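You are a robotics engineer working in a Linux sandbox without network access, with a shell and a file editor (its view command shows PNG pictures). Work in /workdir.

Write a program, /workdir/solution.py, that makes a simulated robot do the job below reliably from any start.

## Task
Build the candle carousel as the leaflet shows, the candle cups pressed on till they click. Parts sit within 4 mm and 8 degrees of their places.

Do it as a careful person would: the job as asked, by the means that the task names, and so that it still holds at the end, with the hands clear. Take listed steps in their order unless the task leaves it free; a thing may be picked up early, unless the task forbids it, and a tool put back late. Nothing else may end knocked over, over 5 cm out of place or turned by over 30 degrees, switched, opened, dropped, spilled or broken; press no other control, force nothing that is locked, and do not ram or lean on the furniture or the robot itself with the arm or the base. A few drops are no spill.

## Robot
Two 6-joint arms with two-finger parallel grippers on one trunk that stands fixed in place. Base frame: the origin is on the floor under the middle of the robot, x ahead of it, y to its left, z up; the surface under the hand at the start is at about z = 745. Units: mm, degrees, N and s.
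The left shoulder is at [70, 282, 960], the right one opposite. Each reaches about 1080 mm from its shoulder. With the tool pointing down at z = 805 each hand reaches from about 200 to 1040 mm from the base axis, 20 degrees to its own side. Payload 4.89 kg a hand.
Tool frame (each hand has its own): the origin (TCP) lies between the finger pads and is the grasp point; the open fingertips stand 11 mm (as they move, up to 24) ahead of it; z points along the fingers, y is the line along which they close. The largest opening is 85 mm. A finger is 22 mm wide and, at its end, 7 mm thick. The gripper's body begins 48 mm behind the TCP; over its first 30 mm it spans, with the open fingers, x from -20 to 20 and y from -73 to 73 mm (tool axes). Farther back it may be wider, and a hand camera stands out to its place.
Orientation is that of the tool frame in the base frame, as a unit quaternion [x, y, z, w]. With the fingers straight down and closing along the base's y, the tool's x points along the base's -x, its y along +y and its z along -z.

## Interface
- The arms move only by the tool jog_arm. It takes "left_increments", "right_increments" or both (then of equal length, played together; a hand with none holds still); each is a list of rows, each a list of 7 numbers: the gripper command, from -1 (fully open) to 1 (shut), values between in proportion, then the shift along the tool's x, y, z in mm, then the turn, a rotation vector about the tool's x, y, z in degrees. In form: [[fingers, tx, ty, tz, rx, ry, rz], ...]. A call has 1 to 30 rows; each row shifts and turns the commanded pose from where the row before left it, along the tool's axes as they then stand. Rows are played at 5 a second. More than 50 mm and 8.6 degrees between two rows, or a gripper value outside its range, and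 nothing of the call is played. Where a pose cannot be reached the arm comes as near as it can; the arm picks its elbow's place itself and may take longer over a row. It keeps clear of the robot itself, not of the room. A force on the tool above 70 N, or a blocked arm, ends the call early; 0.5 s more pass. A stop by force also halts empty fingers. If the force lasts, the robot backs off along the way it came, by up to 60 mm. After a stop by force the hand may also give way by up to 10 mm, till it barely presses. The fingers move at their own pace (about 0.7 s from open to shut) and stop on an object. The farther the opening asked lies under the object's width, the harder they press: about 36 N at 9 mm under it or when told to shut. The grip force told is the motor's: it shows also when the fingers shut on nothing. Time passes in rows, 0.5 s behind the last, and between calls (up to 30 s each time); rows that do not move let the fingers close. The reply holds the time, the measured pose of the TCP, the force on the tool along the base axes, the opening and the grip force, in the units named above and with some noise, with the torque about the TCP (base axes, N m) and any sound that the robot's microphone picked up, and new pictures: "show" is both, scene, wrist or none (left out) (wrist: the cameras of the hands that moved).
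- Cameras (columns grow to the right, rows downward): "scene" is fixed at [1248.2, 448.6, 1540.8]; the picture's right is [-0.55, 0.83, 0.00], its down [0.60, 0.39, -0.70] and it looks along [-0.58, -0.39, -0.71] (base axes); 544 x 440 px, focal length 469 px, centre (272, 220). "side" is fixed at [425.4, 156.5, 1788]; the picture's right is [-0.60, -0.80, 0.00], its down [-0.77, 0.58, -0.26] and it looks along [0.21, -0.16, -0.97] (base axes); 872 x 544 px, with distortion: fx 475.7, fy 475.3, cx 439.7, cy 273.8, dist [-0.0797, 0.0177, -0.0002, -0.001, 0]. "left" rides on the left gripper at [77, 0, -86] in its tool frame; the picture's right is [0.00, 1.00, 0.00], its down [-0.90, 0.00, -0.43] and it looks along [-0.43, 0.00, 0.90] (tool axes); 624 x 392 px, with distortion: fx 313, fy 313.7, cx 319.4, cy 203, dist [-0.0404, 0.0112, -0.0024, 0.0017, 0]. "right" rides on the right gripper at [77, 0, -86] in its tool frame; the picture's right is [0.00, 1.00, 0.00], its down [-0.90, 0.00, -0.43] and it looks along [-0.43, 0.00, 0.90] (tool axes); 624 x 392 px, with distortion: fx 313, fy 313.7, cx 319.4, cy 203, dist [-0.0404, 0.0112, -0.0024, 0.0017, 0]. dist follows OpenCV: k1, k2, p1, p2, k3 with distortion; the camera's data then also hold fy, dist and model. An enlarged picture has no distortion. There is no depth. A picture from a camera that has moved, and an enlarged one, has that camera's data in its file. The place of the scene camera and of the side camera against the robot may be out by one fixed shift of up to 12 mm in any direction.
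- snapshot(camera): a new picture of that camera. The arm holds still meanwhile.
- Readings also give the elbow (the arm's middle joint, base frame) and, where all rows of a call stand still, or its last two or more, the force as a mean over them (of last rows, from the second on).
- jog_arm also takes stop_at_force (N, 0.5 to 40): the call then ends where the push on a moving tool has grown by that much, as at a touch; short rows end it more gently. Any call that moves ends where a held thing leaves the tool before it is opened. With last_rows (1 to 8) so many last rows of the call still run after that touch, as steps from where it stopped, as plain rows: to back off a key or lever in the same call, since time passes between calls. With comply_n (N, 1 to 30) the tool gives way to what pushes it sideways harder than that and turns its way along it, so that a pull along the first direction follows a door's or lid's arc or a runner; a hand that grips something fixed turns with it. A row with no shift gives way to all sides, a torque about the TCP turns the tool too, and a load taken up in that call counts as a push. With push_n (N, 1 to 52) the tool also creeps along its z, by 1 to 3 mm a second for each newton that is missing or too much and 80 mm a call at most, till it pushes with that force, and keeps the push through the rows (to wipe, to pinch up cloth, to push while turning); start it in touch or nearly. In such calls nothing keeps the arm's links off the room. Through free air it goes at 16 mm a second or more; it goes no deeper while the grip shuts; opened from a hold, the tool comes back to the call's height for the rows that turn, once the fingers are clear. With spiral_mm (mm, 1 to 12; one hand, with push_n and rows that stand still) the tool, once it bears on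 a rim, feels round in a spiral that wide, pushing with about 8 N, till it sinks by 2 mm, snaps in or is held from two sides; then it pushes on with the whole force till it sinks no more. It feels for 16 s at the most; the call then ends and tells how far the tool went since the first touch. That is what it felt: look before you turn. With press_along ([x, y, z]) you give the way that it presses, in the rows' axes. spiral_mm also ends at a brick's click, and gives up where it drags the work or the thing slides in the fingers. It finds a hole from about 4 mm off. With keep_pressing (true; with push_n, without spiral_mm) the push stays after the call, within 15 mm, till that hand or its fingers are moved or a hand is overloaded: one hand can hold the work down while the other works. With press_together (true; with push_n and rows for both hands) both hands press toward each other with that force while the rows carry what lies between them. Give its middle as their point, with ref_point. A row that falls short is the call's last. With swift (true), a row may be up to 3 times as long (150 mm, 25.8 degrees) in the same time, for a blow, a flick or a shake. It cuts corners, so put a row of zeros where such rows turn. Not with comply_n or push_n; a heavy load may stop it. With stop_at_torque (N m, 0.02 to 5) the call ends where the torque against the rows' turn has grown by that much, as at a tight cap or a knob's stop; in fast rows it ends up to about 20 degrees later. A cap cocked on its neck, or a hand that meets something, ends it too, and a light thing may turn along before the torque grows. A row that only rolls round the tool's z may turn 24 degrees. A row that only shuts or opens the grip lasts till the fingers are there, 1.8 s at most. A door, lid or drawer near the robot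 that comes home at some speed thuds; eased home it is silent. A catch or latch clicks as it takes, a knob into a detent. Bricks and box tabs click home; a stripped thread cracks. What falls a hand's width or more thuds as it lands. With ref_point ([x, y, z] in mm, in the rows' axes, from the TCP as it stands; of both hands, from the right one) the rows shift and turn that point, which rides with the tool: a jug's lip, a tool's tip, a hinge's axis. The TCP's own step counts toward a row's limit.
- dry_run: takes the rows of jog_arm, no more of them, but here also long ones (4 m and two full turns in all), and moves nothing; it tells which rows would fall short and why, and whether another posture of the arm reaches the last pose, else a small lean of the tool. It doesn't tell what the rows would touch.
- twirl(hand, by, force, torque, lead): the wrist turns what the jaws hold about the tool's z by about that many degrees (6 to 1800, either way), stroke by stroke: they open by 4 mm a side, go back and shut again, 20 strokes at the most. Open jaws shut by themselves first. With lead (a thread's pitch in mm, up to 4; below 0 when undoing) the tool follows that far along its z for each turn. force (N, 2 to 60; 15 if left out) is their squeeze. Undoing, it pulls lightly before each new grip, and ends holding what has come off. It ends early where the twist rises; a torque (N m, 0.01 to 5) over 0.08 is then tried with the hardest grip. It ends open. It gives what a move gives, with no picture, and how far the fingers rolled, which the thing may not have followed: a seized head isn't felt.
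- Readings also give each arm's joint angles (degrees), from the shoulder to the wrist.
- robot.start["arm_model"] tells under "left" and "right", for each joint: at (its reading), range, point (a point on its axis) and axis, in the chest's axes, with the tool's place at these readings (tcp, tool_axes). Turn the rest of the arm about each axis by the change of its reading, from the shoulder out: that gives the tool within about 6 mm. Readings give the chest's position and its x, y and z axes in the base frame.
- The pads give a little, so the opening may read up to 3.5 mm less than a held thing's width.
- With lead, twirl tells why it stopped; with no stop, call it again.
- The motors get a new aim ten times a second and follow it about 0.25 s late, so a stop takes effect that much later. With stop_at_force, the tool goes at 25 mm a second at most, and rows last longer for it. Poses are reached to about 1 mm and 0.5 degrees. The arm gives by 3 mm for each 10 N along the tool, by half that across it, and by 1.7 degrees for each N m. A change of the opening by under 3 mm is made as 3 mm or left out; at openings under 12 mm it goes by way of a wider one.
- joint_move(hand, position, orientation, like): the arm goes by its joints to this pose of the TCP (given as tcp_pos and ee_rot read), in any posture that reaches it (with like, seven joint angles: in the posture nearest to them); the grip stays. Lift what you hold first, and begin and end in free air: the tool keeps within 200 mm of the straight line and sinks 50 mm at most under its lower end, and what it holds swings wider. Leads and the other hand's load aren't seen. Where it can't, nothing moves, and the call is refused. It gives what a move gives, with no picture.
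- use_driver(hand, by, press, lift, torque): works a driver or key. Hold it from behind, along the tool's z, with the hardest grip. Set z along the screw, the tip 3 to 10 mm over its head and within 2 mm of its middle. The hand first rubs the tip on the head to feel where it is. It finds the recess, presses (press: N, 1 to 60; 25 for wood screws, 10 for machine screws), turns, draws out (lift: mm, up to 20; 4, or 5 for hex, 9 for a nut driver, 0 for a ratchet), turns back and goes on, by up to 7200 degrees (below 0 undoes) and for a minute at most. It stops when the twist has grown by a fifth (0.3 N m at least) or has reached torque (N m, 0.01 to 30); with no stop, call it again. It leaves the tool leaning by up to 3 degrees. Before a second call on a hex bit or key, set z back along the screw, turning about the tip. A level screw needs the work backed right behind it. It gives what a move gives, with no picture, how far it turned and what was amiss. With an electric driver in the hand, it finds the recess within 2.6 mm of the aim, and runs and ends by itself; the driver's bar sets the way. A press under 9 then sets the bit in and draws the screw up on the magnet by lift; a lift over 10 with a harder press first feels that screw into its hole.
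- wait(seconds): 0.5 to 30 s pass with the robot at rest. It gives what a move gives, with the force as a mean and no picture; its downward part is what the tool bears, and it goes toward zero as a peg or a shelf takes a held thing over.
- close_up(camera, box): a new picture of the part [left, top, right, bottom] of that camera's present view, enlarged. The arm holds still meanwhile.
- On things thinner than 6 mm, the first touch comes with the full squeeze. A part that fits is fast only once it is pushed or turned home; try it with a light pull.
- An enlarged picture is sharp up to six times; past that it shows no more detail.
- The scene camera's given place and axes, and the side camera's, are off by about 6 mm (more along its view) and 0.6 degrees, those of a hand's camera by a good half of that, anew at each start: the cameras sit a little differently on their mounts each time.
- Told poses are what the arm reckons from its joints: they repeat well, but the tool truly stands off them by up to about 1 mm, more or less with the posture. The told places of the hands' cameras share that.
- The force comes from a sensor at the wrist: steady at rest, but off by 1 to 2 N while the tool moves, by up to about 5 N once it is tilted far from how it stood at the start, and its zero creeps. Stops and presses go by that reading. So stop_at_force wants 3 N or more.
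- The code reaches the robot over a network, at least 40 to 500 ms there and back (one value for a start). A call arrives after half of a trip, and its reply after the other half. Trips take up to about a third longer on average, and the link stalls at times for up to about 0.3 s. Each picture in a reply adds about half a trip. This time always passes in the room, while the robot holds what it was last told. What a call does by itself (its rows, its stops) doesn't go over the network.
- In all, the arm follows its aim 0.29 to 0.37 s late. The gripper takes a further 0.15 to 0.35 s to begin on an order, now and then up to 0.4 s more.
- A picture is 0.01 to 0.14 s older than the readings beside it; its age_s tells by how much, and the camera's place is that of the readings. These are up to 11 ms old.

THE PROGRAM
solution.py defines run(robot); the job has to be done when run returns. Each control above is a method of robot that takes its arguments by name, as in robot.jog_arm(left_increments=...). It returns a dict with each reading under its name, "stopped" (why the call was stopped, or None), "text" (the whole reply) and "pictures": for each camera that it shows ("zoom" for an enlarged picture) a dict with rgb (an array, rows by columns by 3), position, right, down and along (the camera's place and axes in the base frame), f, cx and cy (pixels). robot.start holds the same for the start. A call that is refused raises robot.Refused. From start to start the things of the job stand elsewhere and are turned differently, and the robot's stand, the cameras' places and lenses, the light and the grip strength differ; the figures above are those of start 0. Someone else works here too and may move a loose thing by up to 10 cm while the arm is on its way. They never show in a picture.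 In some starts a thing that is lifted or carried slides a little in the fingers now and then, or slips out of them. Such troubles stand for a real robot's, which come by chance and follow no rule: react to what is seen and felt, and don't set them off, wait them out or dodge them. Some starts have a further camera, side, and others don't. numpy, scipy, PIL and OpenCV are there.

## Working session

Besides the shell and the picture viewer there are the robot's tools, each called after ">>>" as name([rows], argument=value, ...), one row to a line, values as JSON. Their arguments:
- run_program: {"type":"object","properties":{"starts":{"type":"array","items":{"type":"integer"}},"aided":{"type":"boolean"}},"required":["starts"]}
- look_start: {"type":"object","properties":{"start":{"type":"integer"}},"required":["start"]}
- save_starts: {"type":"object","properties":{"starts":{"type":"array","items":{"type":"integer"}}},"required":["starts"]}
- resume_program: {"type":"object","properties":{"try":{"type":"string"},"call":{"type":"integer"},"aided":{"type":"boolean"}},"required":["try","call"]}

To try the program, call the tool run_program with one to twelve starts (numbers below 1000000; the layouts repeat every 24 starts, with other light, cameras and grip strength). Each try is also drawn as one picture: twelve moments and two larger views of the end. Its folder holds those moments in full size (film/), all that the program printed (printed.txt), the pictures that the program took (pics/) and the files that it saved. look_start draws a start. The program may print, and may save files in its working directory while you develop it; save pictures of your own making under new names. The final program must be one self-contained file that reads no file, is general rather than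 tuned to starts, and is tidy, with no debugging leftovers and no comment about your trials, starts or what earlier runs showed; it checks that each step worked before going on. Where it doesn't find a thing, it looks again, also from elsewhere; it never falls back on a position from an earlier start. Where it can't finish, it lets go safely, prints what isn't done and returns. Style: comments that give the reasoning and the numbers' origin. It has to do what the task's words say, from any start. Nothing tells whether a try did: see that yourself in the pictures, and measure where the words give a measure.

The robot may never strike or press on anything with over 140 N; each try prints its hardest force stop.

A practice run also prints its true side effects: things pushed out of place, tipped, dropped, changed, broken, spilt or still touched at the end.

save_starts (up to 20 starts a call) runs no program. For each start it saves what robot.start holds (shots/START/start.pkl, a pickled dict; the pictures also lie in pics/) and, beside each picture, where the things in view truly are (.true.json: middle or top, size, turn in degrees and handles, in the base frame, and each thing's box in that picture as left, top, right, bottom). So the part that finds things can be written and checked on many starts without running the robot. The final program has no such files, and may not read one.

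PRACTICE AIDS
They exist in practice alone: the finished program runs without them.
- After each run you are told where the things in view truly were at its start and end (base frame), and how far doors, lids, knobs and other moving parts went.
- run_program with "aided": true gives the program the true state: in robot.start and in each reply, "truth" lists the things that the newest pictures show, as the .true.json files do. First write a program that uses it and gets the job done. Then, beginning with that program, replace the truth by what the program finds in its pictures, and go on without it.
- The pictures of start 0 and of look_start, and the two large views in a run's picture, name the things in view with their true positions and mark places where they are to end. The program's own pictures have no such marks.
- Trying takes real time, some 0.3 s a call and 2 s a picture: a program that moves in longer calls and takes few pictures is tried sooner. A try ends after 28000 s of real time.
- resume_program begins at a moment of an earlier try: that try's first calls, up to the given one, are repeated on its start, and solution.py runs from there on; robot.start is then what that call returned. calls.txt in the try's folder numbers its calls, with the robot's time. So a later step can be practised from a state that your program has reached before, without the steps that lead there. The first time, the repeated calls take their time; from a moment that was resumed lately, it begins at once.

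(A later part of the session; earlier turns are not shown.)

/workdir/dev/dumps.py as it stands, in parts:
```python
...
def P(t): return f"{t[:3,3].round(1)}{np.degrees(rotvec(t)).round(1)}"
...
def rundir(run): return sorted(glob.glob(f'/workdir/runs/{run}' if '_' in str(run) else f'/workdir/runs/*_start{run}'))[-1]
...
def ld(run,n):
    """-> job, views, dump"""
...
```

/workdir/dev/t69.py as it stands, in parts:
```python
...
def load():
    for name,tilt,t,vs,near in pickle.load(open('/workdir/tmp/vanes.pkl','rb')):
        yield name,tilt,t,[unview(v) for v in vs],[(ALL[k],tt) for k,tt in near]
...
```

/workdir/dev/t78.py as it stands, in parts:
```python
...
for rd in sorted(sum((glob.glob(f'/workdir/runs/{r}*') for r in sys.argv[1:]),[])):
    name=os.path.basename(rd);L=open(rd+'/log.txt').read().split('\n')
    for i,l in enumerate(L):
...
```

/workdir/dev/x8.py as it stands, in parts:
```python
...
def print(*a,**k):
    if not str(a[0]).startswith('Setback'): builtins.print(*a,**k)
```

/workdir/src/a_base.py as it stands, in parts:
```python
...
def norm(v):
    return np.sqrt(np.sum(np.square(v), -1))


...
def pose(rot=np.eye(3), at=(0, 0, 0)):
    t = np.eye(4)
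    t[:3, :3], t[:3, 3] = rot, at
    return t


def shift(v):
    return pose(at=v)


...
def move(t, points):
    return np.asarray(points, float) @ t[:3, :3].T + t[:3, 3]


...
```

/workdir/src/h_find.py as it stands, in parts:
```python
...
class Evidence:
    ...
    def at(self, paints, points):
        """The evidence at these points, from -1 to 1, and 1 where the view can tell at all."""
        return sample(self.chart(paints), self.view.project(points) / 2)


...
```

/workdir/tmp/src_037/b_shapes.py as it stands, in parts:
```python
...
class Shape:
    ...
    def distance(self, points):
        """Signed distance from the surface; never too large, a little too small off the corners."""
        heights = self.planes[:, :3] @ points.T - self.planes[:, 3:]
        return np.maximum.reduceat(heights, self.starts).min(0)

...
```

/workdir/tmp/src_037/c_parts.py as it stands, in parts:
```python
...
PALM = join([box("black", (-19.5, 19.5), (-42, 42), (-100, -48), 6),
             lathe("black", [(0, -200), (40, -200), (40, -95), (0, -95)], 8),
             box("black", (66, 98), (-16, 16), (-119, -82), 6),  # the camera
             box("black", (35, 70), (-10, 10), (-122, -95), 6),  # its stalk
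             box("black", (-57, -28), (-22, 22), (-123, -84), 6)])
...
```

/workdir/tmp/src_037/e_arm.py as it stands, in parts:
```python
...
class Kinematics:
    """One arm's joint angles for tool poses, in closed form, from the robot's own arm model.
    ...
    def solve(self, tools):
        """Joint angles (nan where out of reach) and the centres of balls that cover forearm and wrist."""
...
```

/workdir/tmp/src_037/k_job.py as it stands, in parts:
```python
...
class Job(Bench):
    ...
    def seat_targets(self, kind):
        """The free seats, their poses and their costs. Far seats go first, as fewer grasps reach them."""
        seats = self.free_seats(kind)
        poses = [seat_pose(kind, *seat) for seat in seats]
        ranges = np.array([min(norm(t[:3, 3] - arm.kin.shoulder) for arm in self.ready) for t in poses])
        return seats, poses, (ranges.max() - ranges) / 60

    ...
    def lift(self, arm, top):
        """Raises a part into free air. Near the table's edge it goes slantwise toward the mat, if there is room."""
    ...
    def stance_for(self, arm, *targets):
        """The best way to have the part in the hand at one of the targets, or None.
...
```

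```bash
cd /workdir && cp tmp/final_038.py solution.py && cd runs/039_start3616 && n=$(grep -n "Setback something" log.txt | head -1 | cut -d: -f1); sed -n "$((n-22)),$((n+75))p" log.txt | cut -c1-330; cat ../../dev/trace.py | head -120
```

```text
  631   97   verified tree[829 -39 830]t1 TRUE [829.0, -38.0, 830.0] tilt 1
  631   97  > fetch tree d038 call 368
  643   98   review d039 3 gone [] new [] moved [] missing {}
  643   98   NO PLAN tree[ 991 -319  755]t104 1 0.1s
  643  103   NO PLAN tree[ 991 -319  755]t104 8 0.2s
  643  107   plan tree[ 991 -319  755]t104 right ROUGH close [ 0.1 -1.   0. ] dir [-0.9 -0.1  0.4] cost 4.6 tip [-3.6 -0.4 17.7] w 21.9 34 tilts 13 13 target 5 of 96 1.9s
  660  107   creep 6 True off [ 0.2  0.3  0.2  0.2  0.1 -0.1] F [0.9 1.6 0.4] w 35.3
  666  107   hold [-0.4 -0.1 -0.2  0.1 -0.4  0.2] sup 0.91 w 22.0 d040
  666  107  > put_down d041 call 382
  681  110   hold [ 0.   0.  -0.   0.  -0.1  0.1] sup 0.90 w 22.0 d042
  685  110   creep 4 True off [ 0.8 -0.4  2.2 -0.   0.3  0.2] F [-1.7 -1.5  3.2] w 22.0
  687  110   let go tree F 3.2 -> -0.3 tare -0.3 rose 0.00
  692  110  > fetch tree d043 call 392
  703  111   review d044 3 gone [] new [] moved [] missing {}
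  703  113   plan tree[ 790 -271  764]t103 right  close [-0.  1.  0.] dir [-1.   0.  -0.3] cost 3.7 tip [-3.8  0.  14.8] w 21.8 35 tilts 28 74 target 0 of 1 2.3s
  714  113   creep 6 True off [-0.2  0.1 -0.  -0.2 -0.2 -0.2] F [0.8 2.2 1.1] w 34.4
  720  113   hold [-0.1 -0.1 -0.2 -0.   0.3 -0.3] sup 0.80 w 21.7 d045
  720  113  > insert right d046 call 406
  726  117   follow turntable True [-0.   0.2 -0.1  0.2  0.   0.1] yaw 62 
  734  117      TEXT right hand out of reach, approached as far as the arm can: row 17 (row 17: the arm would meet the robot's body
  735  117      TEXT right hand out of reach, approached as far as the arm can: row 2 (row 2: the arm would meet the robot's body; 
  735  117   creep 8.0 False off [ 0.9  6.  63.3  3.7  0.5 -0.7] F [1.2 0.7 0.5] w 21.7
  735  117   !! Setback something is in the hand's way
  735  117  > recover something is in the hand's way
  736  117   > inspect 
  748  118    follow base True [-0.3  0.2  0.   0.   0.   0.1] yaw 0 
  748  122    follow turntable True [ 0.1 -0.2  0.1  0.   0.  -0. ] yaw 62 
  748  122    sits tree True [-0.1 -0.1  0. ][ 0.1  0.  -3.5]
  748  122    sits tree True [-0.1  0.   0.3][-0.   0.1  5.2]
  748  122   > scan [764.2   0.6 828.3] 130
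  759  123    review d047 3 gone [] new [] moved [('candle[820 370 785]t2', [-1.0, 1.0, -1.0, 1.0, 0.0, -6.0])] missing {}
  759  123  > insert right d048 call 427
  766  127   follow turntable True [-0.   0.2  0.1 -0.   0.  -0. ] yaw 62 
  776  128      TEXT right hand out of reach, approached as far as the arm can: row 23 (row 23: the arm would meet the robot's body
  776  128   !! Setback the right arm was stopped on its way
  776  128  > recover the right arm was stopped on its way
  778  128   > inspect 
  792  129    follow base True [-0. -0.  0.  0.  0.  0.] yaw -0 
  792  132    follow turntable True [ 0.1 -0.1 -0.2  0.1 -0.2 -0. ] yaw 62 
  792  132    sits tree True [-0.  0. -0.][ 0.2 -0.  -5.1]
  792  133    sits tree True [-0.   0.1  0.2][ 0.1  0.3 -4.5]
  792  133   > scan [764.1 -44.3 919.2] 130
  802  133    review d049 3 gone [] new [] moved [] missing {}
  802  133  > insert right d050 call 447
  808  137   follow turntable True [-0.   0.2  0.2 -0.1  0.2  0. ] yaw 62 
  816  137      TEXT right hand out of reach, approached as far as the arm can: row 17 (row 17: the arm would meet the robot's body
  817  137      TEXT right hand out of reach, approached as far as the arm can: row 1 (row 1: the arm would meet the robot's body; 
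  817  137   creep 8.0 False off [ 1.2  5.4 67.5  3.8  0.7 -1. ] F [1.3 1.2 0.5] w 21.7
  817  137   !! Setback something is in the hand's way
  817  137  > recover something is in the hand's way
  818  137   > inspect 
  830  138    follow base True [ 0.  -0.1  0.   0.   0.  -0. ] yaw 0 
  830  142    follow turntable True [-0.  -0.2 -0.2 -0.  -0.1 -0.1] yaw 62 
  830  142    sits tree True [-0.1  0.  -0. ][ 0.2 -0.  -5.1]
  830  142    sits tree True [0.  0.  0.2][0.1 0.1 2.6]
  830  142   > scan [764.1   0.7 828.5] 130
  841  143    review d051 3 gone [] new [] moved [] missing {}
  841  143  > insert right d052 call 468
  841  143  > put_down d053 call 468
  852  147   hold [ -4.6  -0.   -6.7   0.  -14.1   0.2] sup 0.84 w 21.7 d054
  852  147  > put_down d055 call 471
  862  151   hold [-0.  -0.  -0.  -0.  -0.2  0. ] sup 0.79 w 21.7 d056
  866  151   creep 4 False off [ 0.5  0.2  2.1  0.2 -0.3 -0. ] F [0.7 1.9 0.3] w 21.7
  866  151   let go tree F 0.3 -> 0.3 tare -0.5 rose 0.00
  872  151  > fetch tree d057 call 479
  877  151   review d058 3 gone [] new [] moved [] missing {}
  877  155   plan tree[ 691 -170  764]t104 left  close [-0.  1. -0.] dir [ 0.5  0.  -0.9] cost 3.5 tip [-3.3  0.   7.7] w 21.8 35 tilts 74 29 target 0 of 1 3.1s
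  898  155   creep 6 True off [ 0.3 -0.5 -0.4  0.2  0.1  0.1] F [-1.5  3.4 -2.1] w 34.7
  904  155   hold [-1.2  0.3 -0.  -0.9 -0.1  0.4] sup 0.85 w 22.0 d059
  904  155  > insert left d060 call 495
  918  159   follow turntable True [ 0.2  0.7  0.2 -0.3  0.4 -0.1] yaw 62 
  929  159   hold [-0.6  0.   0.6 -0.  -0.2  0. ] sup 0.85 w 22.0 d061
  929  162   follow turntable True [-0.  -0.2 -0.  -0.   0.   0.1] yaw 62 
  934  162   creep 6 True off [ 0.4  0.6 -0.5  0.3  0.1 -0. ] F [0.2 0.4 0.8] w 22.0
  937  162   creep 5 False off [ 0.4 -0.7  3.4  0.3 -0.3  0.1] F [-0.1  0.7  1.1] w 22.0
  937  162   let go tree F 1.1 -> 1.1 tare 0.7 rose 0.00
  946  167   follow turntable True [ 0.6 -0.3 -0.6 -0.2 -1.   0.7] yaw 62 
  946  167   sits tree True [-0.1 -0.  -0. ][ 0.   0.2 -0.1]
  946  167   verified tree[779 -12 830]t0 TRUE [778.0, -12.0, 831.0] tilt 1
  946  167  > fetch candle d062 call 511
  957  168   review d063 3 gone [] new [] moved [] missing {}
  957  168   odds candle[821 370 785]t0 8.9  TRUE [821.0, 371.0, 782.0] tilt 0 
  957  169   plan candle[821 370 785]t0 left  close [-0.  1. -0.] dir [ 0.3  0.  -1. ] cost 1.1 tip [ 3.7  0.  22.1] w 13.8 27 tilts 15 15 target 0 of 3 0.6s
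  966  169   creep 6 True off [ 0.6  0.1 -0.8 -0.1  0.3  0.1] F [0.3 0.2 0.9] w 27.6
  972  169   hold [ 0.1  0.2  0.6 -0.2 -0.5  0.1] sup 0.84 w 13.9 d064
  972  169  > insert left d065 call 525
  978  169   follow cup True [ 0.5  0.2 -0.1 -0.2 -0.2 -0. ] yaw -0 
  982  170   hold [-0.2 -0.   0.2  0.1 -0.1 -0. ] sup 0.77 w 13.9 d066
  982  170   follow cup True [-0.   0.1  0.1  0.  -0.  -0. ] yaw -0 
  984  170   creep 6 True off [ 0.1 -0.1 -0.  -0.3  0.1 -0. ] F [-0.6  0.2  0.4] w 13.9
  987  170   creep 5 False off [-0.1 -0.   4.6 -0.1 -0.1  0. ] F [-0.3  0.6  1.7] w 13.9
  988  170   let go candle F 1.7 -> 0.7 tare 0.2 rose 0.00
  997  170   follow cup True [ 0.1  0.3 -0.   0.3 -0.  -0. ] yaw -0 
  997  171   odds candle[885 -11 812]t0 6.7  TRUE [884.0, -10.0, 809.0] tilt 0 
  997  171   sits candle True [-0.1 -0.1  0. ][-0.2  0.1  0.1]
  997  171   verified candle[885 -11 812]t0 TRUE [884.0, -10.0, 809.0] tilt 0
  997  171  > fetch candle d067 call 542
 1003  171   review d068 3 gone [] new [] moved [] missing {}
# ---- development tracing (not part of the final program)
import pickle, time, traceback, resource
np.set_printoptions(precision=1,suppress=True,linewidth=200)
LOG=open('log.txt','w');T0=time.time();CLOCK=[0];DEPTH=[0];NV=[0]
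def log(*a): print('%5.0f %4.0f'%(CLOCK[0],time.process_time()),' '*DEPTH[0],*a,file=LOG,flush=True)
def P(t): return f"{t[:3,3]}{np.degrees(rotvec(t))}"
def D(a,b): return offset(a,b)*[1,1,1,57.3,57.3,57.3]
def N(p): return f"{p.kind}{p.centre.round().astype(int)}t{angle_between(p.pose[:3,2],Z):.0f}"
def packv(v): return dict(jpg=cv2.imencode('.jpg',v.rgb,[cv2.IMWRITE_JPEG_QUALITY,95])[1],camera=v.camera,told=v.told,f=v.f,centre=v.centre,tool=v.tool,tint=v.tint,opening=getattr(v,'opening',0),held=getattr(v,'held',None))
def state(job):
    r=job.room;ix={id(p):k for k,p in enumerate(r.parts)}
    return dict(mat=r.mat,leaflet=r.leaflet.corners,clutter=r.clutter,parts=[(p.kind,p.pose,ix.get(id(p.parent)),p.seat) for p in r.parts],
        arms=[dict(name=a.name,at=a.at,aim=a.aim,mount=a.mount,bias=a.bias,tint=a.tint,opening=a.opening,asked=a.asked,ready=a in job.ready,active=a is job.active,way_out=a.way_out,
        held=a.held and (a.held[0].kind,a.held[1],a.grasp.width,a.grasp.opening,a.held[0].pose)) for a in job.arms],regrasp=bool(job.active and job.active.held and job.active.held[0].regrasp))
def dump(tag,job,views=(),**k):
    NV[0]+=1;pickle.dump(dict(tag=tag,state=state(job),views=[packv(v) for v in views],**k),open('d%03d_%s.pkl'%(NV[0],tag),'wb'));return 'd%03d'%NV[0]
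def patch(cls,name):
    def deco(f):
        old=getattr(cls,name)
        def new(*a,**k): return f(old,*a,**k)
        setattr(cls,name,new)
    return deco
def nest(cls,name,desc=lambda *a,**k:''):
    @patch(cls,name)
    def _(old,*a,**k):
        log('>',name,desc(*a,**k));DEPTH[0]+=1
        try: return old(*a,**k)
        except (Setback,Impasse) as e:
            if not getattr(e,'told',0): e.told=1;log('!!',type(e).__name__,e)
            raise
        finally: DEPTH[0]-=1
NCALL=[0]
@patch(Arm,'read')
def _(old,a,reply):
    old(a,reply);CLOCK[0]=reply.get('clock',0)
    extra=[l[:110] for l in a.text.split('\n') if not l.startswith(('left_','right_','chest','clock','left joints','right joints','stops so','hardest','head pan')) and l.strip() and 'as was asked' not in l]
    if extra and CLOCK[0]>0: log('   TEXT',' / '.join(extra))
@patch(Arm,'look')
def _(old,a,points=None):
    v=old(a,points);v.opening=a.opening;v.held=a.held and (a.held[0].kind,a.held[1]);return v
@patch(Arm,'creep')
def _(old,a,goal,force=8.,step=5.):
    r=old(a,goal,force,step)
    if not r or step<5: log('creep',force,r,'off',D(a.at,goal),'F',a.force,'w',a.opening)
    return r
@patch(Arm,'go')
def _(old,a,goal,step=40.,**k):
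    r=old(a,goal,step,**k)
    if step<5 and not k: log('go',r,'off',D(a.at,goal)[:3],'F',a.force,'w',a.opening)
    return r
@patch(Bench,'travel')
def _(old,j,arm,goal,opening=None):
    r=old(j,arm,goal,opening)
    if not r: log('no route',arm.name,P(arm.aim),'->',P(goal),dump('route',j,goal=goal,opening=opening))
    return r
@patch(Bench,'views_of')
def _(old,j,arm,points,count,*a,**k):
    r=old(j,arm,points,count,*a,**k)
    if len(r)<count: log('views',len(r),'of',count)
    return r
@patch(Bench,'calibrate')
def _(old,j,arm):
    old(j,arm);log('calibrated',arm.name,arm in j.ready,P(arm.mount),'bias',arm.bias,'base',P(j.base.pose))
@patch(Bench,'review')
def _(old,j,views,low,high,doubted=None):
    before={p:(N(p),p.pose) for p in j.loose()};d=dump('review',j,views,low=low,high=high,doubted=doubted and j.room.parts.index(doubted));old(j,views,low,high,doubted)
    log('review',d,len(views),'gone',[v[0] for p,v in before.items() if p not in j.room.parts],'new',[N(p) for p in j.room.parts if p not in before and not p.parent and p is not j.base],
        'moved',[(N(p),D(p.pose,v[1]).round().tolist()) for p,v in before.items() if p in j.room.parts and np.max(np.abs(D(p.pose,v[1]))/[1,1,1,2,2,2])>2.5],'missing',j.missing())
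@patch(Bench,'follow')
def _(old,j,thing,views,reach=3.):
    t=thing.pose;r=old(j,thing,views,reach)
    log('follow',thing.kind,r,D(thing.pose,t),'yaw %.0f'%heading((inv(j.base.pose)@thing.pose)[:3,0]),'' if r else dump('follow',j,views,thing=j.room.parts.index(thing)));return r
_sits=Bench.sits
def sits_(kind,t,seat):
    r=_sits(kind,t,seat)
    if norm(t[:3,3]-seat[:3,3])<15: log('sits',kind,r,P(inv(seat)@t))
    return r
Bench.sits=staticmethod(sits_)
@patch(Job,'check_hold')
def _(old,j,arm,*a):
    h=arm.held[1];v=old(j,arm,*a);w=View.__new__(View);w.__dict__={**v.__dict__,'blockers':v.blockers[:1]};p=arm.held[0]
    log('hold',D(arm.held[1],h),'sup %.2f'%support(p.shape,v.tool@arm.held[1],[w],slack=.35),'w',arm.opening,dump('hold',j,[v],was=h));return v
_plan=plan_move
def plan_move(room,part,options,handicaps,targets,*more):
    t=time.process_time();r=_plan(room,part,options,handicaps,targets,*more)
    if r:
        g=r[1].grasp;log('plan',N(part),r[0].name,'ROUGH'*g.rough,'close',inv(g.hold)[:3,1],'dir',inv(g.hold)[:3,2],'cost %.1f'%g.cost,'tip',move(inv(g.hold),[0,0,fingertip(g.width)]),'w %.1f'%g.width,g.opening,'tilts %.0f %.0f'%tuple(angle_between(s.tool[:3,2],-Z) for s in r[1:]),'target',r[2].target,'of',len(targets),'%.1fs'%(time.process_time()-t))
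    else: log('NO PLAN',N(part),len(targets),'%.1fs'%(time.process_time()-t))
    return r
_shove=plan_shove
def plan_shove(room,arms,part,random):
    t=time.process_time();p=_shove(room,arms,part,random)
    log('shove plan',p and (p[0].name,move(p[1],fingertip(0)*Z)-part.centre,p[1][:3,2],p[3]),'%.1fs'%(time.process_time()-t));return p
@patch(Bench,'with_side_views')
def _(old,j,part,views):
    r=old(j,part,views)
    if part.kind in FLIPS:
        b=j.room.blockers(part);log('odds',N(part),'%.1f'%way_up_odds(part.kind,part.pose,views,b),'-> %.1f (%d more)'%(way_up_odds(part.kind,part.pose,r,b),len(r)-len(views)) if len(r)>len(views) else '',true_of(part),dump('side',j,r,thing=j.room.parts.index(part)) if len(r)>len(views) else '')
    return r
TRUTH=[[]]
def true_of(part):
    c=[o for o in TRUTH[0] if part.kind in o['name'] and 'centre' in o and norm(np.array(o['centre'])-part.centre)<20]
    return ' '.join('TRUE %s tilt %s'%(o['centre'],o.get('tilt')) for o in c)
nest(Job,'fetch',lambda j,k:k+' '+dump('fetch',j)+' call %d'%NCALL[0]);nest(Job,'insert',lambda j,a:a.name+' '+dump('insert',j)+' call %d'%NCALL[0]);nest(Job,'put_down',lambda j,a:dump('put',j)+' call %d'%NCALL[0])
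nest(Job,'shove',lambda j,p:N(p)+' '+dump('shove',j));nest(Job,'recover',lambda j,s:str(s));nest(Bench,'inspect');nest(Bench,'search',lambda j,k:k);nest(Bench,'scan',lambda j,p,r,d=None:f'{p} {r}');nest(Bench,'get_bearings');nest(Bench,'find_base');nest(Job,'finish')
@patch(Bench,'verify')
def _(old,j,part):
    r=old(j,part);log('verified' if r else 'NOT VERIFIED',N(part),true_of(part));return r
class Counting:
    def __init__(s,r): s.r=r;s.start=r.start;s.Refused=r.Refused
    def __getattr__(s,k):
        f=getattr(s.r,k)
        def g(*a,**kw):
            NCALL[0]+=1;r=f(*a,**kw)
            if r.get('truth'): TRUTH[0]=r['truth']
            return r
        return g
_run=run
def run(robot):
    pickle.dump({k:v for k,v in robot.start.items() if k in ('arm_model','chest position','chest axes')},open('start.pkl','wb'))
```

```bash
cd /workdir && grep -l "robot's body" runs/*/log.txt | sed 's/\/log.txt//' | while read d; do echo $d $(grep -c "robot's body" $d/log.txt); done; echo; grep -h "out of reach" runs/03*/log.txt | sed -E 's/^ *[0-9]+ +[0-9]+ +//; s/row [0-9]+/row N/g' | sort | uniq -c; ls runs/*/log.txt | wc -l; cat dev/dumps.py
```

```text
runs/027_start304 15
runs/039_start3616 5

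      3 TEXT right hand out of reach, approached as far as the arm can: row N (row N: the arm would meet the robot's body
      2 TEXT right hand out of reach, approached as far as the arm can: row N (row N: the arm would meet the robot's body; 
188
from lib import *
from fake import Fake
def N(p): return f"{p.kind}{p.centre.round().astype(int)}t{angle_between(p.pose[:3,2],Z):.0f}"
def P(t): return f"{t[:3,3].round(1)}{np.degrees(rotvec(t)).round(1)}"
def DD(a,b): return (offset(a,b)*[1,1,1,57.3,57.3,57.3]).round(1)
def rundir(run): return sorted(glob.glob(f'/workdir/runs/{run}' if '_' in str(run) else f'/workdir/runs/*_start{run}'))[-1]
def unview(d):
    c=d['told'];rgb=cv2.imdecode(d['jpg'],1)
    v=View(dict(rgb=rgb,position=c[:3,3],right=c[:3,0],down=c[:3,1],along=c[:3,2],f=d['f'],cx=d['centre'][0],cy=d['centre'][1]));v.camera=d['camera'];v.tool=d['tool'];v.tint=d['tint']
    v.blockers=[(fingers(round(d['opening'])),v.tool)]+([(SHAPES[d['held'][0]],v.tool@d['held'][1])] if d['held'] else []);return v
def ld(run,n):
    """-> job, views, dump"""
    rd=rundir(run);D=pickle.load(open(glob.glob(f'{rd}/d{n:03d}_*.pkl')[0],'rb'));S=D['state'];s=int(rd.split('start')[-1].split('_')[0])
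    j=Job.__new__(Job);r=Fake(s%24)
    if os.path.exists(rd+'/start.pkl'): r.start.update(pickle.load(open(rd+'/start.pkl','rb')))
    j.arms=[Arm(r,h) for h in ('left','right')];j.room=room=Room(j.arms,S['mat']);j.random=np.random.default_rng(2)
    room.leaflet=hull('white',S['leaflet'],50);room.clutter=S['clutter']
    room.parts=[Thing(k,getshape(k),t) for k,t,_,_ in S['parts']]
    for p,(_,_,par,seat) in zip(room.parts,S['parts']): p.parent=None if par is None else room.parts[par];p.seat=seat
    j.base=room.base=room.parts[0];j.ready=[];j.active=None
    for a,d in zip(j.arms,S['arms']):
        for k in ('at','aim','mount','bias','tint','opening','asked','way_out'): setattr(a,k,d[k])
        r.r[a.name+'_tcp_pos']=a.aim[:3,3]-a.bias;r.r[a.name+'_ee_rot']=Rotation.from_matrix(a.aim[:3,:3]).as_quat();r.r[a.name+'_grip_width']=a.opening
        if d['ready']: j.ready.append(a)
        if d['active']: j.active=a
        tw=heading(room.mat[:3,3]-a.kin.shoulder)*.3;a.rest=shift(a.kin.shoulder*[1,1,0]+ring(370,tw,1080))@leaning(0,0,tw) if d['active'] else a.at
        if d['held']: k,h,w,o,t=d['held'];a.held=(Thing(k,SHAPES[k],t),h);a.grasp=Grasp(h,w,o);a.held[0].regrasp=S['regrasp']
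    return j,[unview(v) for v in D['views']],D
def show(j,views,out,items=None,cols=2,k=1,raw=False):
    ims=[]
    for v in views:
        if raw: ims.append(overlay(v,[],k=k));continue
        its=items if items is not None else j.room.blockers()
        im=overlay(v,its,blockers=(),k=k)
        ims.append(im)
    while len(ims)%cols: ims.append(np.zeros_like(ims[0]))
    h,w=ims[0].shape[:2];ims=[cv2.resize(i,(w,h)) for i in ims]
    cv2.imwrite('/workdir/tmp/'+out,np.vstack([np.hstack(ims[i:i+cols]) for i in range(0,len(ims),cols)]))
```

```bash
cd /workdir/dev && export OMP_NUM_THREADS=1 OPENBLAS_NUM_THREADS=1 && grep -h -B1 -A1 "robot's body" ../runs/027_start304/log.txt | cut -c1-200 | head -20; cat > /tmp/body.py <<'E'
from dumps import *
np.set_printoptions(precision=1,suppress=True,linewidth=200)
j,views,D=ld('039_start3616',46)
arm=j.active; part=arm.held[0]
print(arm.name, arm.kin.shoulder, arm.kin.limits, arm.kin.upper, arm.kin.fore, arm.kin.link, arm.kin.hand, arm.kin.aside)
seats,poses,pen=j.seat_targets(part.kind)
st=j.stance_for(arm,poses,pen)
for h in (0,20,60,st.lift[2]):
    t=shift(h*Z)@st.tool
    q,b=arm.kin.solve(t[None])
    print(h,P(t),t[:3,2],q[0]); print(b[0])
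E
PYTHONPATH=.:$PYTHONPATH python3 /tmp/body.py
```

```text
  787   78   follow turntable True [ 0.2  0.1 -0.1  0.1  0.2  0. ] yaw 62 
  793   78      TEXT right hand out of reach, approached as far as the arm can: row 17 (row 17: the arm would meet the robot's body
  795   78      TEXT right hand out of reach, approached as far as the arm can: row 2 (row 2: the arm would meet the robot's body; 
  795   78   creep 8.0 False off [ 0.1  5.5 62.9  4.2  0.3 -1.2] F [ 3.2 -1.  -1.3] w 21.5
--
  795   78  > recover something is in the hand's way
  796   78      TEXT right hand out of reach, approached as far as the arm can: row 1 (row 1: the arm would meet the robot's body; 
  796   78   > inspect 
--
  827   85   follow turntable True [-0.   0.   0.3 -0.5  0.2 -0.6] yaw 62 
  835   85      TEXT right hand out of reach, approached as far as the arm can: row 23 (row 23: the arm would meet the robot's body
  835   85   !! Setback the right arm was stopped on its way
--
  871   92   follow turntable True [ 0.1 -0.   0.2 -0.3  0.3 -0.4] yaw 61 
  878   92      TEXT right hand out of reach, approached as far as the arm can: row 17 (row 17: the arm would meet the robot's body
  879   92      TEXT right hand out of reach, approached as far as the arm can: row 1 (row 1: the arm would meet the robot's body; 
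  879   92   creep 8.0 False off [ 0.   6.5 67.2  4.5  0.7 -1. ] F [ 2.6 -1.2 -1.5] w 21.5
--
  913   99   follow turntable True [ 0.   0.3 -0.1 -0.2  0.4 -0.2] yaw 62 
  921   99      TEXT right hand out of reach, approached as far as the arm can: row 23 (row 23: the arm would meet the robot's body
right [  60.1 -420.   960. ] [[-170.  170.]
 [ -95.  112.]
 [   2.  164.]
 [ -66.  273.]
 [-170.  170.]
 [-175.  175.]] 425.03018209735774 392.02730046943526 100.03505841307094 242.0917799893858 133.98640747673443
0 [764.3   0.6 828.4][117.8 -46.6  88.1] [ 0.7 -0.7 -0.3] [  37.5   69.3   62.5  160.2  161.4 -119.9]
[[ 371.2 -172.2 1110.1]
 [ 400.1 -149.9 1077.5]
 [ 429.1 -127.7 1044.8]
 [ 458.1 -105.4 1012.1]
 [ 487.1  -83.2  979.5]
 [ 516.   -60.9  946.8]
 [ 545.   -38.7  914.2]
 [ 574.   -16.4  881.5]
 [ 602.9    5.8  848.8]
 [ 565.2   55.   848.8]
 [ 525.6  106.5  848.8]
 [ 560.5  133.4  872.6]
 [ 595.4  160.2  896.4]]
20 [764.3   0.6 848.4][117.8 -46.6  88.1] [ 0.7 -0.7 -0.3] [  37.5   67.3   63.2  159.   161.4 -119.9]
[[ 366.8 -175.5 1123.9]
 [ 396.3 -152.9 1092. ]
 [ 425.9 -130.2 1060.1]
 [ 455.4 -107.5 1028.2]
 [ 484.9  -84.8  996.3]
 [ 514.4  -62.2  964.5]
 [ 543.9  -39.5  932.6]
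 [ 573.4  -16.8  900.7]
 [ 602.9    5.8  868.8]
 [ 565.2   55.   868.8]
 [ 525.6  106.5  868.8]
 [ 560.5  133.4  892.6]
 [ 595.4  160.2  916.4]]
60 [764.3   0.6 888.4][117.8 -46.6  88.1] [ 0.7 -0.7 -0.3] [  37.5   63.5   64.3  156.3  161.4 -119.9]
[[ 357.5 -182.7 1149.5]
 [ 388.2 -159.1 1119.4]
 [ 418.9 -135.5 1089.3]
 [ 449.6 -112.  1059.3]
 [ 480.2  -88.4 1029.2]
 [ 510.9  -64.9  999.1]
 [ 541.6  -41.3  969. ]
 [ 572.3  -17.7  938.9]
 [ 602.9    5.8  908.8]
 [ 565.2   55.   908.8]
 [ 525.6  106.5  908.8]
 [ 560.5  133.4  932.6]
 [ 595.4  160.2  956.4]]
90.0 [764.3   0.6 918.4][117.8 -46.6  88.1] [ 0.7 -0.7 -0.3] [  37.5   60.9   64.8  154.   161.4 -119.9]
[[ 350.2 -188.3 1167.1]
 [ 381.8 -164.1 1138.5]
 [ 413.4 -139.8 1110. ]
 [ 445.  -115.5 1081.5]
 [ 476.6  -91.2 1053. ]
 [ 508.2  -67.  1024.4]
 [ 539.8  -42.7  995.9]
 [ 571.3  -18.4  967.4]
 [ 602.9    5.8  938.8]
 [ 565.2   55.   938.8]
 [ 525.6  106.5  938.8]
 [ 560.5  133.4  962.6]
 [ 595.4  160.2  986.4]]
```

```bash
cd /workdir/dev && export OMP_NUM_THREADS=1 OPENBLAS_NUM_THREADS=1 && cat > /tmp/body2.py <<'E'
from dumps import *
np.set_printoptions(precision=1,suppress=True,linewidth=200)
rows=[]
for rd in sorted(glob.glob('/workdir/runs/03[2-9]_start*')):
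    if not os.path.exists(rd+'/start.pkl'): continue
    S=pickle.load(open(rd+'/start.pkl','rb'))
    chest=pose(np.array(S["chest axes"]).T,S["chest position"])
    kin={h:Kinematics(S['arm_model'][h],chest) for h in ('left','right')}
    for f in sorted(glob.glob(rd+'/d*_hold.pkl')):
        D=pickle.load(open(f,'rb'))
        for a in D['state']['arms']:
            if a['active']:
                q,b=kin[a['name']].solve(a['at'][None])
                d=PALM.distance(move(inv(a['at']),b[0][:11]))
                rows.append((abs(q[0,4]-90),d.min(),a['name'],q[0],f[14:]))
print(len(rows))
rows.sort(key=lambda r:-r[0])
for r in rows[:25]: print('%.1f %.0f'%r[:2],*r[2:])
print()
rows.sort(key=lambda r:r[1])
for r in rows[:8]: print('%.1f %.0f'%r[:2],*r[2:])
j,views,D=ld('039_start3616',46)
arm=j.active; part=arm.held[0]
seats,poses,pen=j.seat_targets(part.kind)
st=j.stance_for(arm,poses,pen)
q,b=arm.kin.solve(st.tool[None]);print(PALM.distance(move(inv(st.tool),b[0])))
E
PYTHONPATH=.:$PYTHONPATH python3 /tmp/body2.py
```

```text
1782
71.7 53 right [ 37.6  71.1  38.7  82.1 161.7 -62. ] 035_start1408/d046_hold.pkl
71.2 43 right [ 37.7  73.6  32.4  72.  161.2 -55.1] 035_start1407/d052_hold.pkl
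71.0 47 right [ 37.7  72.6  34.8  75.6 161.  -58.1] 035_start1407/d050_hold.pkl
70.5 60 right [ 2.2 64.9 46.7 70.7 19.5 47.5] 035_start1400/d044_hold.pkl
69.6 60 right [ 2.2 64.1 48.1 74.2 20.4 49.5] 032_start1378/d038_hold.pkl
65.6 60 right [-13.6  59.4 118.1 232.9  24.4 147.1] 037_start2400/d089_hold.pkl
58.8 60 right [  31.7   54.6   97.1  201.   148.8 -151.6] 032_start1368/d092_hold.pkl
55.5 60 left [  47.9   70.1   62.4  192.3  145.5 -154.5] 039_start3616/d059_hold.pkl
52.0 60 right [  26.4   60.1  104.   221.5  142.  -153.4] 035_start1406/d110_hold.pkl
51.5 60 right [  26.2   59.7  104.3  221.2  141.5 -153.9] 037_start2414/d113_hold.pkl
50.1 60 left [  32.6   48.9   98.6  184.8  140.1 -134.5] 039_start3621/d059_hold.pkl
49.7 60 left [  32.6   48.7   98.7  184.9  139.7 -135.1] 036_start2421/d063_hold.pkl
46.3 60 right [  9.4  49.2  60.8 119.3  43.7 -77. ] 035_start1400/d116_hold.pkl
45.1 59 left [ 38.5  65.1  43.5 113.3 135.1 -96.4] 036_start2410/d058_hold.pkl
44.6 60 left [ 38.3  63.8  46.5 116.4 134.6 -99.5] 032_start1378/d073_hold.pkl
44.4 59 right [  4.7  45.7  64.4 112.6  45.6  97.4] 035_start1404/d078_hold.pkl
44.2 59 left [ 38.3  63.2  47.8 117.4 134.2 -98.5] 035_start1399/d059_hold.pkl
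41.7 60 right [  32.6   56.9   81.6  186.1  131.7 -149.1] 035_start1407/d060_hold.pkl
41.7 39 right [ 16.4  49.1  95.3 173.8 131.7 -55.4] 037_start2418/d073_hold.pkl
40.0 59 right [-11.6  37.8 110.4 163.9  50.   24.1] 036_start2413/d079_hold.pkl
39.9 60 right [  17.3   50.5  100.2  200.6  129.9 -151.8] 032_start1388/d054_hold.pkl
39.7 59 right [  16.4   51.1  115.8  231.1  129.7 -170.8] 032_start1386/d086_hold.pkl
39.4 60 right [  17.2   49.9  100.8  200.1  129.4 -151.4] 036_start2420/d054_hold.pkl
39.0 60 right [ -1.5  58.4  58.4  64.8  51.  -72.4] 032_start1368/d089_hold.pkl
38.3 44 left [ 24.7  48.9 113.6 210.7 128.3 -57.3] 032_start1378/d118_hold.pkl

41.7 39 right [ 16.4  49.1  95.3 173.8 131.7 -55.4] 037_start2418/d073_hold.pkl
71.2 43 right [ 37.7  73.6  32.4  72.  161.2 -55.1] 035_start1407/d052_hold.pkl
38.3 44 left [ 24.7  48.9 113.6 210.7 128.3 -57.3] 032_start1378/d118_hold.pkl
37.0 47 right [ 12.2  52.2 107.  210.7 127.  -65.4] 032_start1386/d077_hold.pkl
71.0 47 right [ 37.7  72.6  34.8  75.6 161.  -58.1] 035_start1407/d050_hold.pkl
35.3 50 left [ 11.4  67.4  36.4  65.4 125.3 -36. ] 037_start2400/d016_hold.pkl
35.1 50 left [ 11.4  67.5  36.1  65.  125.1 -35.9] 032_start1368/d016_hold.pkl
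71.7 53 right [ 37.6  71.1  38.7  82.1 161.7 -62. ] 035_start1408/d046_hold.pkl
[354.2 318.  281.9 245.7 209.6 173.4 137.3 101.1  64.9  62.   60.   42.1  42.1]
```

```bash
cd /workdir/dev && export OMP_NUM_THREADS=1 OPENBLAS_NUM_THREADS=1 && sed -i 's/d=PALM.distance(move(inv(a\[.at.\]),b\[0\]\[:11\]))/d=np.array([norm(move(a["at"],PALM.points)[:,None]-b[0][:9]).min()])/' /tmp/body2.py && cat >> /tmp/body2.py <<'E'
for h in (0,30,65,90):
    t=shift(h*Z)@st.tool;q,b=arm.kin.solve(t[None]);print(h,norm(move(t,PALM.points)[:,None]-b[0]).min(0))
E
PYTHONPATH=.:$PYTHONPATH python3 /tmp/body2.py
```

```text
1782
71.7 54 right [ 37.6  71.1  38.7  82.1 161.7 -62. ] 035_start1408/d046_hold.pkl
71.2 43 right [ 37.7  73.6  32.4  72.  161.2 -55.1] 035_start1407/d052_hold.pkl
71.0 47 right [ 37.7  72.6  34.8  75.6 161.  -58.1] 035_start1407/d050_hold.pkl
70.5 176 right [ 2.2 64.9 46.7 70.7 19.5 47.5] 035_start1400/d044_hold.pkl
69.6 175 right [ 2.2 64.1 48.1 74.2 20.4 49.5] 032_start1378/d038_hold.pkl
65.6 172 right [-13.6  59.4 118.1 232.9  24.4 147.1] 037_start2400/d089_hold.pkl
58.8 80 right [  31.7   54.6   97.1  201.   148.8 -151.6] 032_start1368/d092_hold.pkl
55.5 83 left [  47.9   70.1   62.4  192.3  145.5 -154.5] 039_start3616/d059_hold.pkl
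52.0 87 right [  26.4   60.1  104.   221.5  142.  -153.4] 035_start1406/d110_hold.pkl
51.5 87 right [  26.2   59.7  104.3  221.2  141.5 -153.9] 037_start2414/d113_hold.pkl
50.1 89 left [  32.6   48.9   98.6  184.8  140.1 -134.5] 039_start3621/d059_hold.pkl
49.7 90 left [  32.6   48.7   98.7  184.9  139.7 -135.1] 036_start2421/d063_hold.pkl
46.3 163 right [  9.4  49.2  60.8 119.3  43.7 -77. ] 035_start1400/d116_hold.pkl
45.1 95 left [ 38.5  65.1  43.5 113.3 135.1 -96.4] 036_start2410/d058_hold.pkl
44.6 96 left [ 38.3  63.8  46.5 116.4 134.6 -99.5] 032_start1378/d073_hold.pkl
44.4 162 right [  4.7  45.7  64.4 112.6  45.6  97.4] 035_start1404/d078_hold.pkl
44.2 96 left [ 38.3  63.2  47.8 117.4 134.2 -98.5] 035_start1399/d059_hold.pkl
41.7 99 right [  32.6   56.9   81.6  186.1  131.7 -149.1] 035_start1407/d060_hold.pkl
41.7 55 right [ 16.4  49.1  95.3 173.8 131.7 -55.4] 037_start2418/d073_hold.pkl
40.0 159 right [-11.6  37.8 110.4 163.9  50.   24.1] 036_start2413/d079_hold.pkl
39.9 101 right [  17.3   50.5  100.2  200.6  129.9 -151.8] 032_start1388/d054_hold.pkl
39.7 94 right [  16.4   51.1  115.8  231.1  129.7 -170.8] 032_start1386/d086_hold.pkl
39.4 101 right [  17.2   49.9  100.8  200.1  129.4 -151.4] 036_start2420/d054_hold.pkl
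39.0 158 right [ -1.5  58.4  58.4  64.8  51.  -72.4] 032_start1368/d089_hold.pkl
38.3 62 left [ 24.7  48.9 113.6 210.7 128.3 -57.3] 032_start1378/d118_hold.pkl

71.2 43 right [ 37.7  73.6  32.4  72.  161.2 -55.1] 035_start1407/d052_hold.pkl
71.0 47 right [ 37.7  72.6  34.8  75.6 161.  -58.1] 035_start1407/d050_hold.pkl
71.7 54 right [ 37.6  71.1  38.7  82.1 161.7 -62. ] 035_start1408/d046_hold.pkl
41.7 55 right [ 16.4  49.1  95.3 173.8 131.7 -55.4] 037_start2418/d073_hold.pkl
38.3 62 left [ 24.7  48.9 113.6 210.7 128.3 -57.3] 032_start1378/d118_hold.pkl
35.3 67 left [ 11.4  67.4  36.4  65.4 125.3 -36. ] 037_start2400/d016_hold.pkl
35.1 68 left [ 11.4  67.5  36.1  65.  125.1 -35.9] 032_start1368/d016_hold.pkl
37.0 68 right [ 12.2  52.2 107.  210.7 127.  -65.4] 032_start1386/d077_hold.pkl
[354.2 318.  281.9 245.7 209.6 173.4 137.3 101.1  64.9  62.   60.   42.1  42.1]
0 [416.2 369.3 323.  277.4 232.3 187.9 144.9 105.2  68.1  63.6  73.4  43.4  42.6]
30 [418.8 371.8 325.3 279.5 234.3 189.6 146.4 105.9  68.1  63.6  73.4  43.4  42.6]
65 [422.  374.8 328.1 282.3 236.7 191.9 148.3 106.9  68.1  63.6  73.4  43.4  42.6]
90 [424.2 377.  330.3 284.3 238.6 193.6 149.7 107.7  68.1  63.6  73.4  43.4  42.6]
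```

```bash
cd /workdir/dev && export OMP_NUM_THREADS=1 OPENBLAS_NUM_THREADS=1 && sed -i 's/b\[0\]\[:9\]/b[0][:8]/; s/rows\[:25\]/rows[:0]/; s/rows\[:8\]/rows[:14]/' /tmp/body2.py && PYTHONPATH=.:$PYTHONPATH python3 /tmp/body2.py; cat > /tmp/body3.py <<'E'
from dumps import *
np.set_printoptions(precision=1,suppress=True,linewidth=200)
for run in ('039_start3616','027_start304','035_start1408','035_start1407','036_start2421','039_start3621'):
    rd=rundir(run)
    if not os.path.exists(rd+'/start.pkl'): print(run,'none');continue
    S=pickle.load(open(rd+'/start.pkl','rb'))
    chest=pose(np.array(S["chest axes"]).T,S["chest position"])
    print(run,[Kinematics(S['arm_model'][h],chest).shoulder for h in ('left','right')],chest[:3,3])
j,views,D=ld('039_start3616',46)
print([P(a.at) for a in j.arms]); print(j.arms[0].kin.solve(j.arms[0].at[None]))
E
PYTHONPATH=.:$PYTHONPATH python3 /tmp/body3.py
```

```text
1782

35.1 80 left [ 11.4  67.5  36.1  65.  125.1 -35.9] 032_start1368/d016_hold.pkl
35.3 80 left [ 11.4  67.4  36.4  65.4 125.3 -36. ] 037_start2400/d016_hold.pkl
29.0 85 left [ 20.3  67.2  35.5  60.2 119.  -28.6] 037_start2404/d025_hold.pkl
52.0 87 right [  26.4   60.1  104.   221.5  142.  -153.4] 035_start1406/d110_hold.pkl
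51.5 87 right [  26.2   59.7  104.3  221.2  141.5 -153.9] 037_start2414/d113_hold.pkl
71.2 89 right [ 37.7  73.6  32.4  72.  161.2 -55.1] 035_start1407/d052_hold.pkl
38.3 91 left [ 24.7  48.9 113.6 210.7 128.3 -57.3] 032_start1378/d118_hold.pkl
58.8 94 right [  31.7   54.6   97.1  201.   148.8 -151.6] 032_start1368/d092_hold.pkl
71.0 94 right [ 37.7  72.6  34.8  75.6 161.  -58.1] 035_start1407/d050_hold.pkl
37.0 94 right [ 12.2  52.2 107.  210.7 127.  -65.4] 032_start1386/d077_hold.pkl
39.7 94 right [  16.4   51.1  115.8  231.1  129.7 -170.8] 032_start1386/d086_hold.pkl
28.9 99 right [ 22.1  55.6 112.7 232.4 118.9 -80.6] 036_start2418/d076_hold.pkl
35.7 99 right [   0.3   40.1  134.1  226.1  125.7 -154.7] 035_start1398/d090_hold.pkl
71.7 99 right [ 37.6  71.1  38.7  82.1 161.7 -62. ] 035_start1408/d046_hold.pkl
[354.2 318.  281.9 245.7 209.6 173.4 137.3 101.1  64.9  62.   60.   42.1  42.1]
0 [416.2 369.3 323.  277.4 232.3 187.9 144.9 105.2  68.1  63.6  73.4  43.4  42.6]
30 [418.8 371.8 325.3 279.5 234.3 189.6 146.4 105.9  68.1  63.6  73.4  43.4  42.6]
65 [422.  374.8 328.1 282.3 236.7 191.9 148.3 106.9  68.1  63.6  73.4  43.4  42.6]
90 [424.2 377.  330.3 284.3 238.6 193.6 149.7 107.7  68.1  63.6  73.4  43.4  42.6]
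039_start3616 [array([ 60.1, 420. , 960. ]), array([  60.1, -420. ,  960. ])] [  0.1  -0.  960. ]
027_start304 [array([ 60. , 420.1, 960. ]), array([  60. , -419.9,  960. ])] [ -0.    0.1 960. ]
035_start1408 [array([ 60. , 420.3, 960.2]), array([  60. , -419.7,  960.2])] [  0.    0.3 960.2]
035_start1407 [array([ 60.1, 420.1, 959.9]), array([  60.1, -419.9,  959.9])] [  0.1   0.1 959.9]
036_start2421 [array([ 60.1, 420.3, 960. ]), array([  60.1, -419.7,  960. ])] [  0.1   0.3 960. ]
039_start3621 [array([ 59.9, 420.1, 960. ]), array([  59.9, -419.9,  960. ])] [ -0.1   0.1 960. ]
['[ 426.1  361.5 1079.6][ -14.6 -179.3   -0.2]', '[ 788.  -270.9  852.9][ 24.4 149.6  -6.4]']
(array([[-12. , -19.8, 115.4,  95.5,  90.1, -21.3]]), array([[[ -79.4,  383.2, 1359.8],
        [ -31.7,  393.3, 1355. ],
        [  16. ,  403.5, 1350.3],
        [  63.7,  413.6, 1345.5],
        [ 111.4,  423.8, 1340.8],
        [ 159.2,  433.9, 1336. ],
        [ 206.9,  444.1, 1331.3],
        [ 254.6,  454.2, 1326.5],
        [ 302.3,  464.4, 1321.8],
        [ 315.2,  403.7, 1321.8],
        [ 328.7,  340.2, 1321.8],
        [ 377.6,  350.6, 1321.7],
        [ 426.5,  361. , 1321.7]]]))
```

```bash
cd /workdir/runs && for r in 037_start2406 037_start2419; do n=$(grep -n "follow base False" $r/log.txt | head -1 | cut -d: -f1); echo == $r; sed -n "$((n-26)),$((n+10))p" $r/log.txt | cut -c1-210; done
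```

```text
== 037_start2406
  245   74   go False off [0.3 0.2 9.1] F [-3.5 -0.1 24. ] w 20.8
  246   74   go True off [0.4 0.1 0.1] F [ 0.1 -0.6 10.2] w 20.8
  249   74   let go cup F 10.2 -> 0.1 tare -0.5 rose 0.00
  254   74  > fetch cup d012 call 138
  261   74   review d013 3 gone [] new [] moved [] missing {}
  261   74   plan cup[ 651 -281  765]t0 right  close [-0.  1. -0.] dir [-0.  0. -1.] cost 2.1 tip [-0.   0.   7.5] w 21.0 34 tilts 0 0 target 0 of 1 0.5s
  269   75   creep 6 True off [-0.1 -0.9  0.3  0.1  0.1  0.1] F [ 0.1 -0.4 -0.1] w 34.0
  277   75   hold [ 0.3  0.1  0.1  0.5  0.1 -0. ] sup 0.97 w 20.8 d014
  277   75  > insert right d015 call 152
  283   75   follow base True [ 0.8  1.3  0.   0.  -0.  -0.7] yaw -0 
  289   76   hold [-0.  -0.   0.   0.1 -0.1 -0. ] sup 0.95 w 20.8 d016
  289   76   follow base True [-0.6 -0.6  0.   0.  -0.   0.1] yaw 0 
  292   76   creep 6 True off [ 0.1 -0.3 -0.   0.  -0.1  0.1] F [-0.3 -0.3  0.9] w 20.8
  294   76   creep 5 False off [ 0.  -0.3 11.6 -0.  -0.2  0.1] F [ 0.2 -0.5  0.2] w 20.8
  295   76   go True off [ 0.5 -0.6  7.2] F [-2.4  0.4 16. ] w 20.8
  297   76   go False off [ 1.1 -1.   8.4] F [-1.9  0.3 22.8] w 20.8
  298   76      TEXT heard: snap
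  298   76   go False off [ 0.1 -0.6  8.5] F [-4.1  1.2 27.5] w 20.8
  300   76   go True off [ 0.3 -0.5 -0.5] F [-1.1 -3.8  9.3] w 20.8
  302   76   let go cup F 9.3 -> 0.2 tare -1.0 rose -0.10
  307   76  > fetch spindle d017 call 170
  315   78   review d018 3 gone [] new [] moved [] missing {}
  315   78   plan spindle[ 512 -572  824]t1 right  close [-0.  1. -0.] dir [-0.  0. -1.] cost 1.1 tip [ -0.   0. 113.] w 5.0 18 tilts 1 0 target 0 of 1 0.3s
  324   78   creep 6 True off [-0.1 -0.3 -0.4  0.   0.1  0.2] F [ 0.1 -0.4  0. ] w 17.6
  330   78   hold [-0.2  0.1  0.1  0.  -0.1  0. ] sup 0.79 w 4.8 d019
  330   78  > insert right d020 call 184
  334   79   follow base False [0. 0. 0. 0. 0. 0.] yaw 0 d021
  334   79   !! Setback the base is not as it was
  334   79  > recover the base is not as it was
  334   79   > inspect 
  341   79    follow base True [ 1.5  3.2  0.   0.  -0.  -1.1] yaw -0 
  341   79   > scan [ 638.4 -508.   773.7] 130
  348   80    review d022 3 gone [] new [] moved [('candle[ 765 -583  776]t1', [1.0, 0.0, -0.0, 0.0, -1.0, -11.0]), ('vane[ 535 -809  754]t81', [7.0, -12.0, 2.0, -146.0, -85.0, 15.0])] missing {}
  348   80  > insert right d023 call 202
  353   80   follow base True [ 0.4  1.2  0.   0.  -0.  -1.1] yaw 0 
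  357   80   hold [0.3 0.  0.1 0.  0.1 0. ] sup 0.81 w 4.8 d024
  357   81   follow base True [-0.2 -0.4  0.   0.  -0.  -0.1] yaw 0 
== 037_start2419
  326   65      TEXT heard: snap
  326   65   go False off [-0.5  0.   8.1] F [-6.4  1.8 17. ] w 20.8
  327   65   go True off [-0.4  0.   2. ] F [-4.9 -0.6 10.7] w 20.8
  331   65   let go cup F 10.7 -> 0.6 tare -0.3 rose 0.00
  336   65  > fetch cup d012 call 158
  343   66   review d013 3 gone [] new [] moved [] missing {}
  343   66   plan cup[650 -52 765]t0 left  close [-0.  1. -0.] dir [-0.  0. -1.] cost 2.1 tip [-0.   0.   7.5] w 21.0 34 tilts 0 0 target 0 of 1 0.6s
  351   66   creep 6 True off [ 0.6 -0.1 -1.2  0.1  0.  -0.1] F [-0.5 -0.6  1.1] w 33.6
  360   67   hold [ 0.6 -0.  -1.4  0.   0.3 -0. ] sup 0.97 w 20.8 d014
  360   67  > insert left d015 call 172
  367   67   follow base True [ 0.4  0.6  0.  -0.   0.  -0.3] yaw 0 
  374   68   hold [ 0.3 -0.  -0.5 -0.  -0.2 -0. ] sup 0.94 w 20.8 d016
  374   68   follow base True [ 0.2  0.2  0.  -0.   0.   0.1] yaw 0 
  378   68   creep 6 True off [-0.2 -0.1  0.6  0.  -0.   0. ] F [-1.6  0.6  3.2] w 20.8
  380   68   creep 5 False off [-0.3  0.  12.   0.  -0.   0. ] F [-0.6 -0.3  1.2] w 20.8
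  382   68   go True off [-0.  -0.2  7.9] F [-4.5  2.7 15.3] w 20.8
  384   68      TEXT heard: snap
  384   68   go False off [-0.2  0.1  8.2] F [-5.5  1.6 18. ] w 20.8
  385   68   go True off [-0.   0.   2.3] F [-3.7  0.7 10.6] w 20.8
  388   68   let go cup F 10.6 -> 0.7 tare -0.3 rose 0.00
  394   68  > fetch spindle d017 call 190
  409   69   review d018 3 gone [] new [] moved [] missing {}
  409   70   plan spindle[ 766 -144  824]t1 right  close [-0.  1. -0.] dir [-0.  0. -1.] cost 1.1 tip [ -0.   0. 113.] w 5.0 18 tilts 1 0 target 0 of 1 0.4s
  419   70   creep 6 True off [-0.5  0.1 -0.1  0.   0.1 -0.2] F [ 0.6 -0.3  1. ] w 17.9
  426   70   hold [ 0.2 -0.1  0.2  0.1  0.  -0. ] sup 0.88 w 4.8 d019
  426   70  > insert right d020 call 206
  430   70   follow base False [0. 0. 0. 0. 0. 0.] yaw 0 d021
  430   70   !! Setback the base is not as it was
  430   70  > recover the base is not as it was
  430   70   > inspect 
  441   71    follow base False [0. 0. 0. 0. 0. 0.] yaw 0 d022
  441   71    > find_base 
  441   74     follow base True [-2.4  0.2 -0.   0.   0.   0.3] yaw 0 
  441   74   > scan [810.7  -9.  773.8] 130
  454   74    review d023 3 gone [] new [] moved [] missing {}
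  454   74  > insert right d024 call 224
  459   75   follow base True [-0.1 -0.  -0.   0.   0.  -0. ] yaw 0 
```

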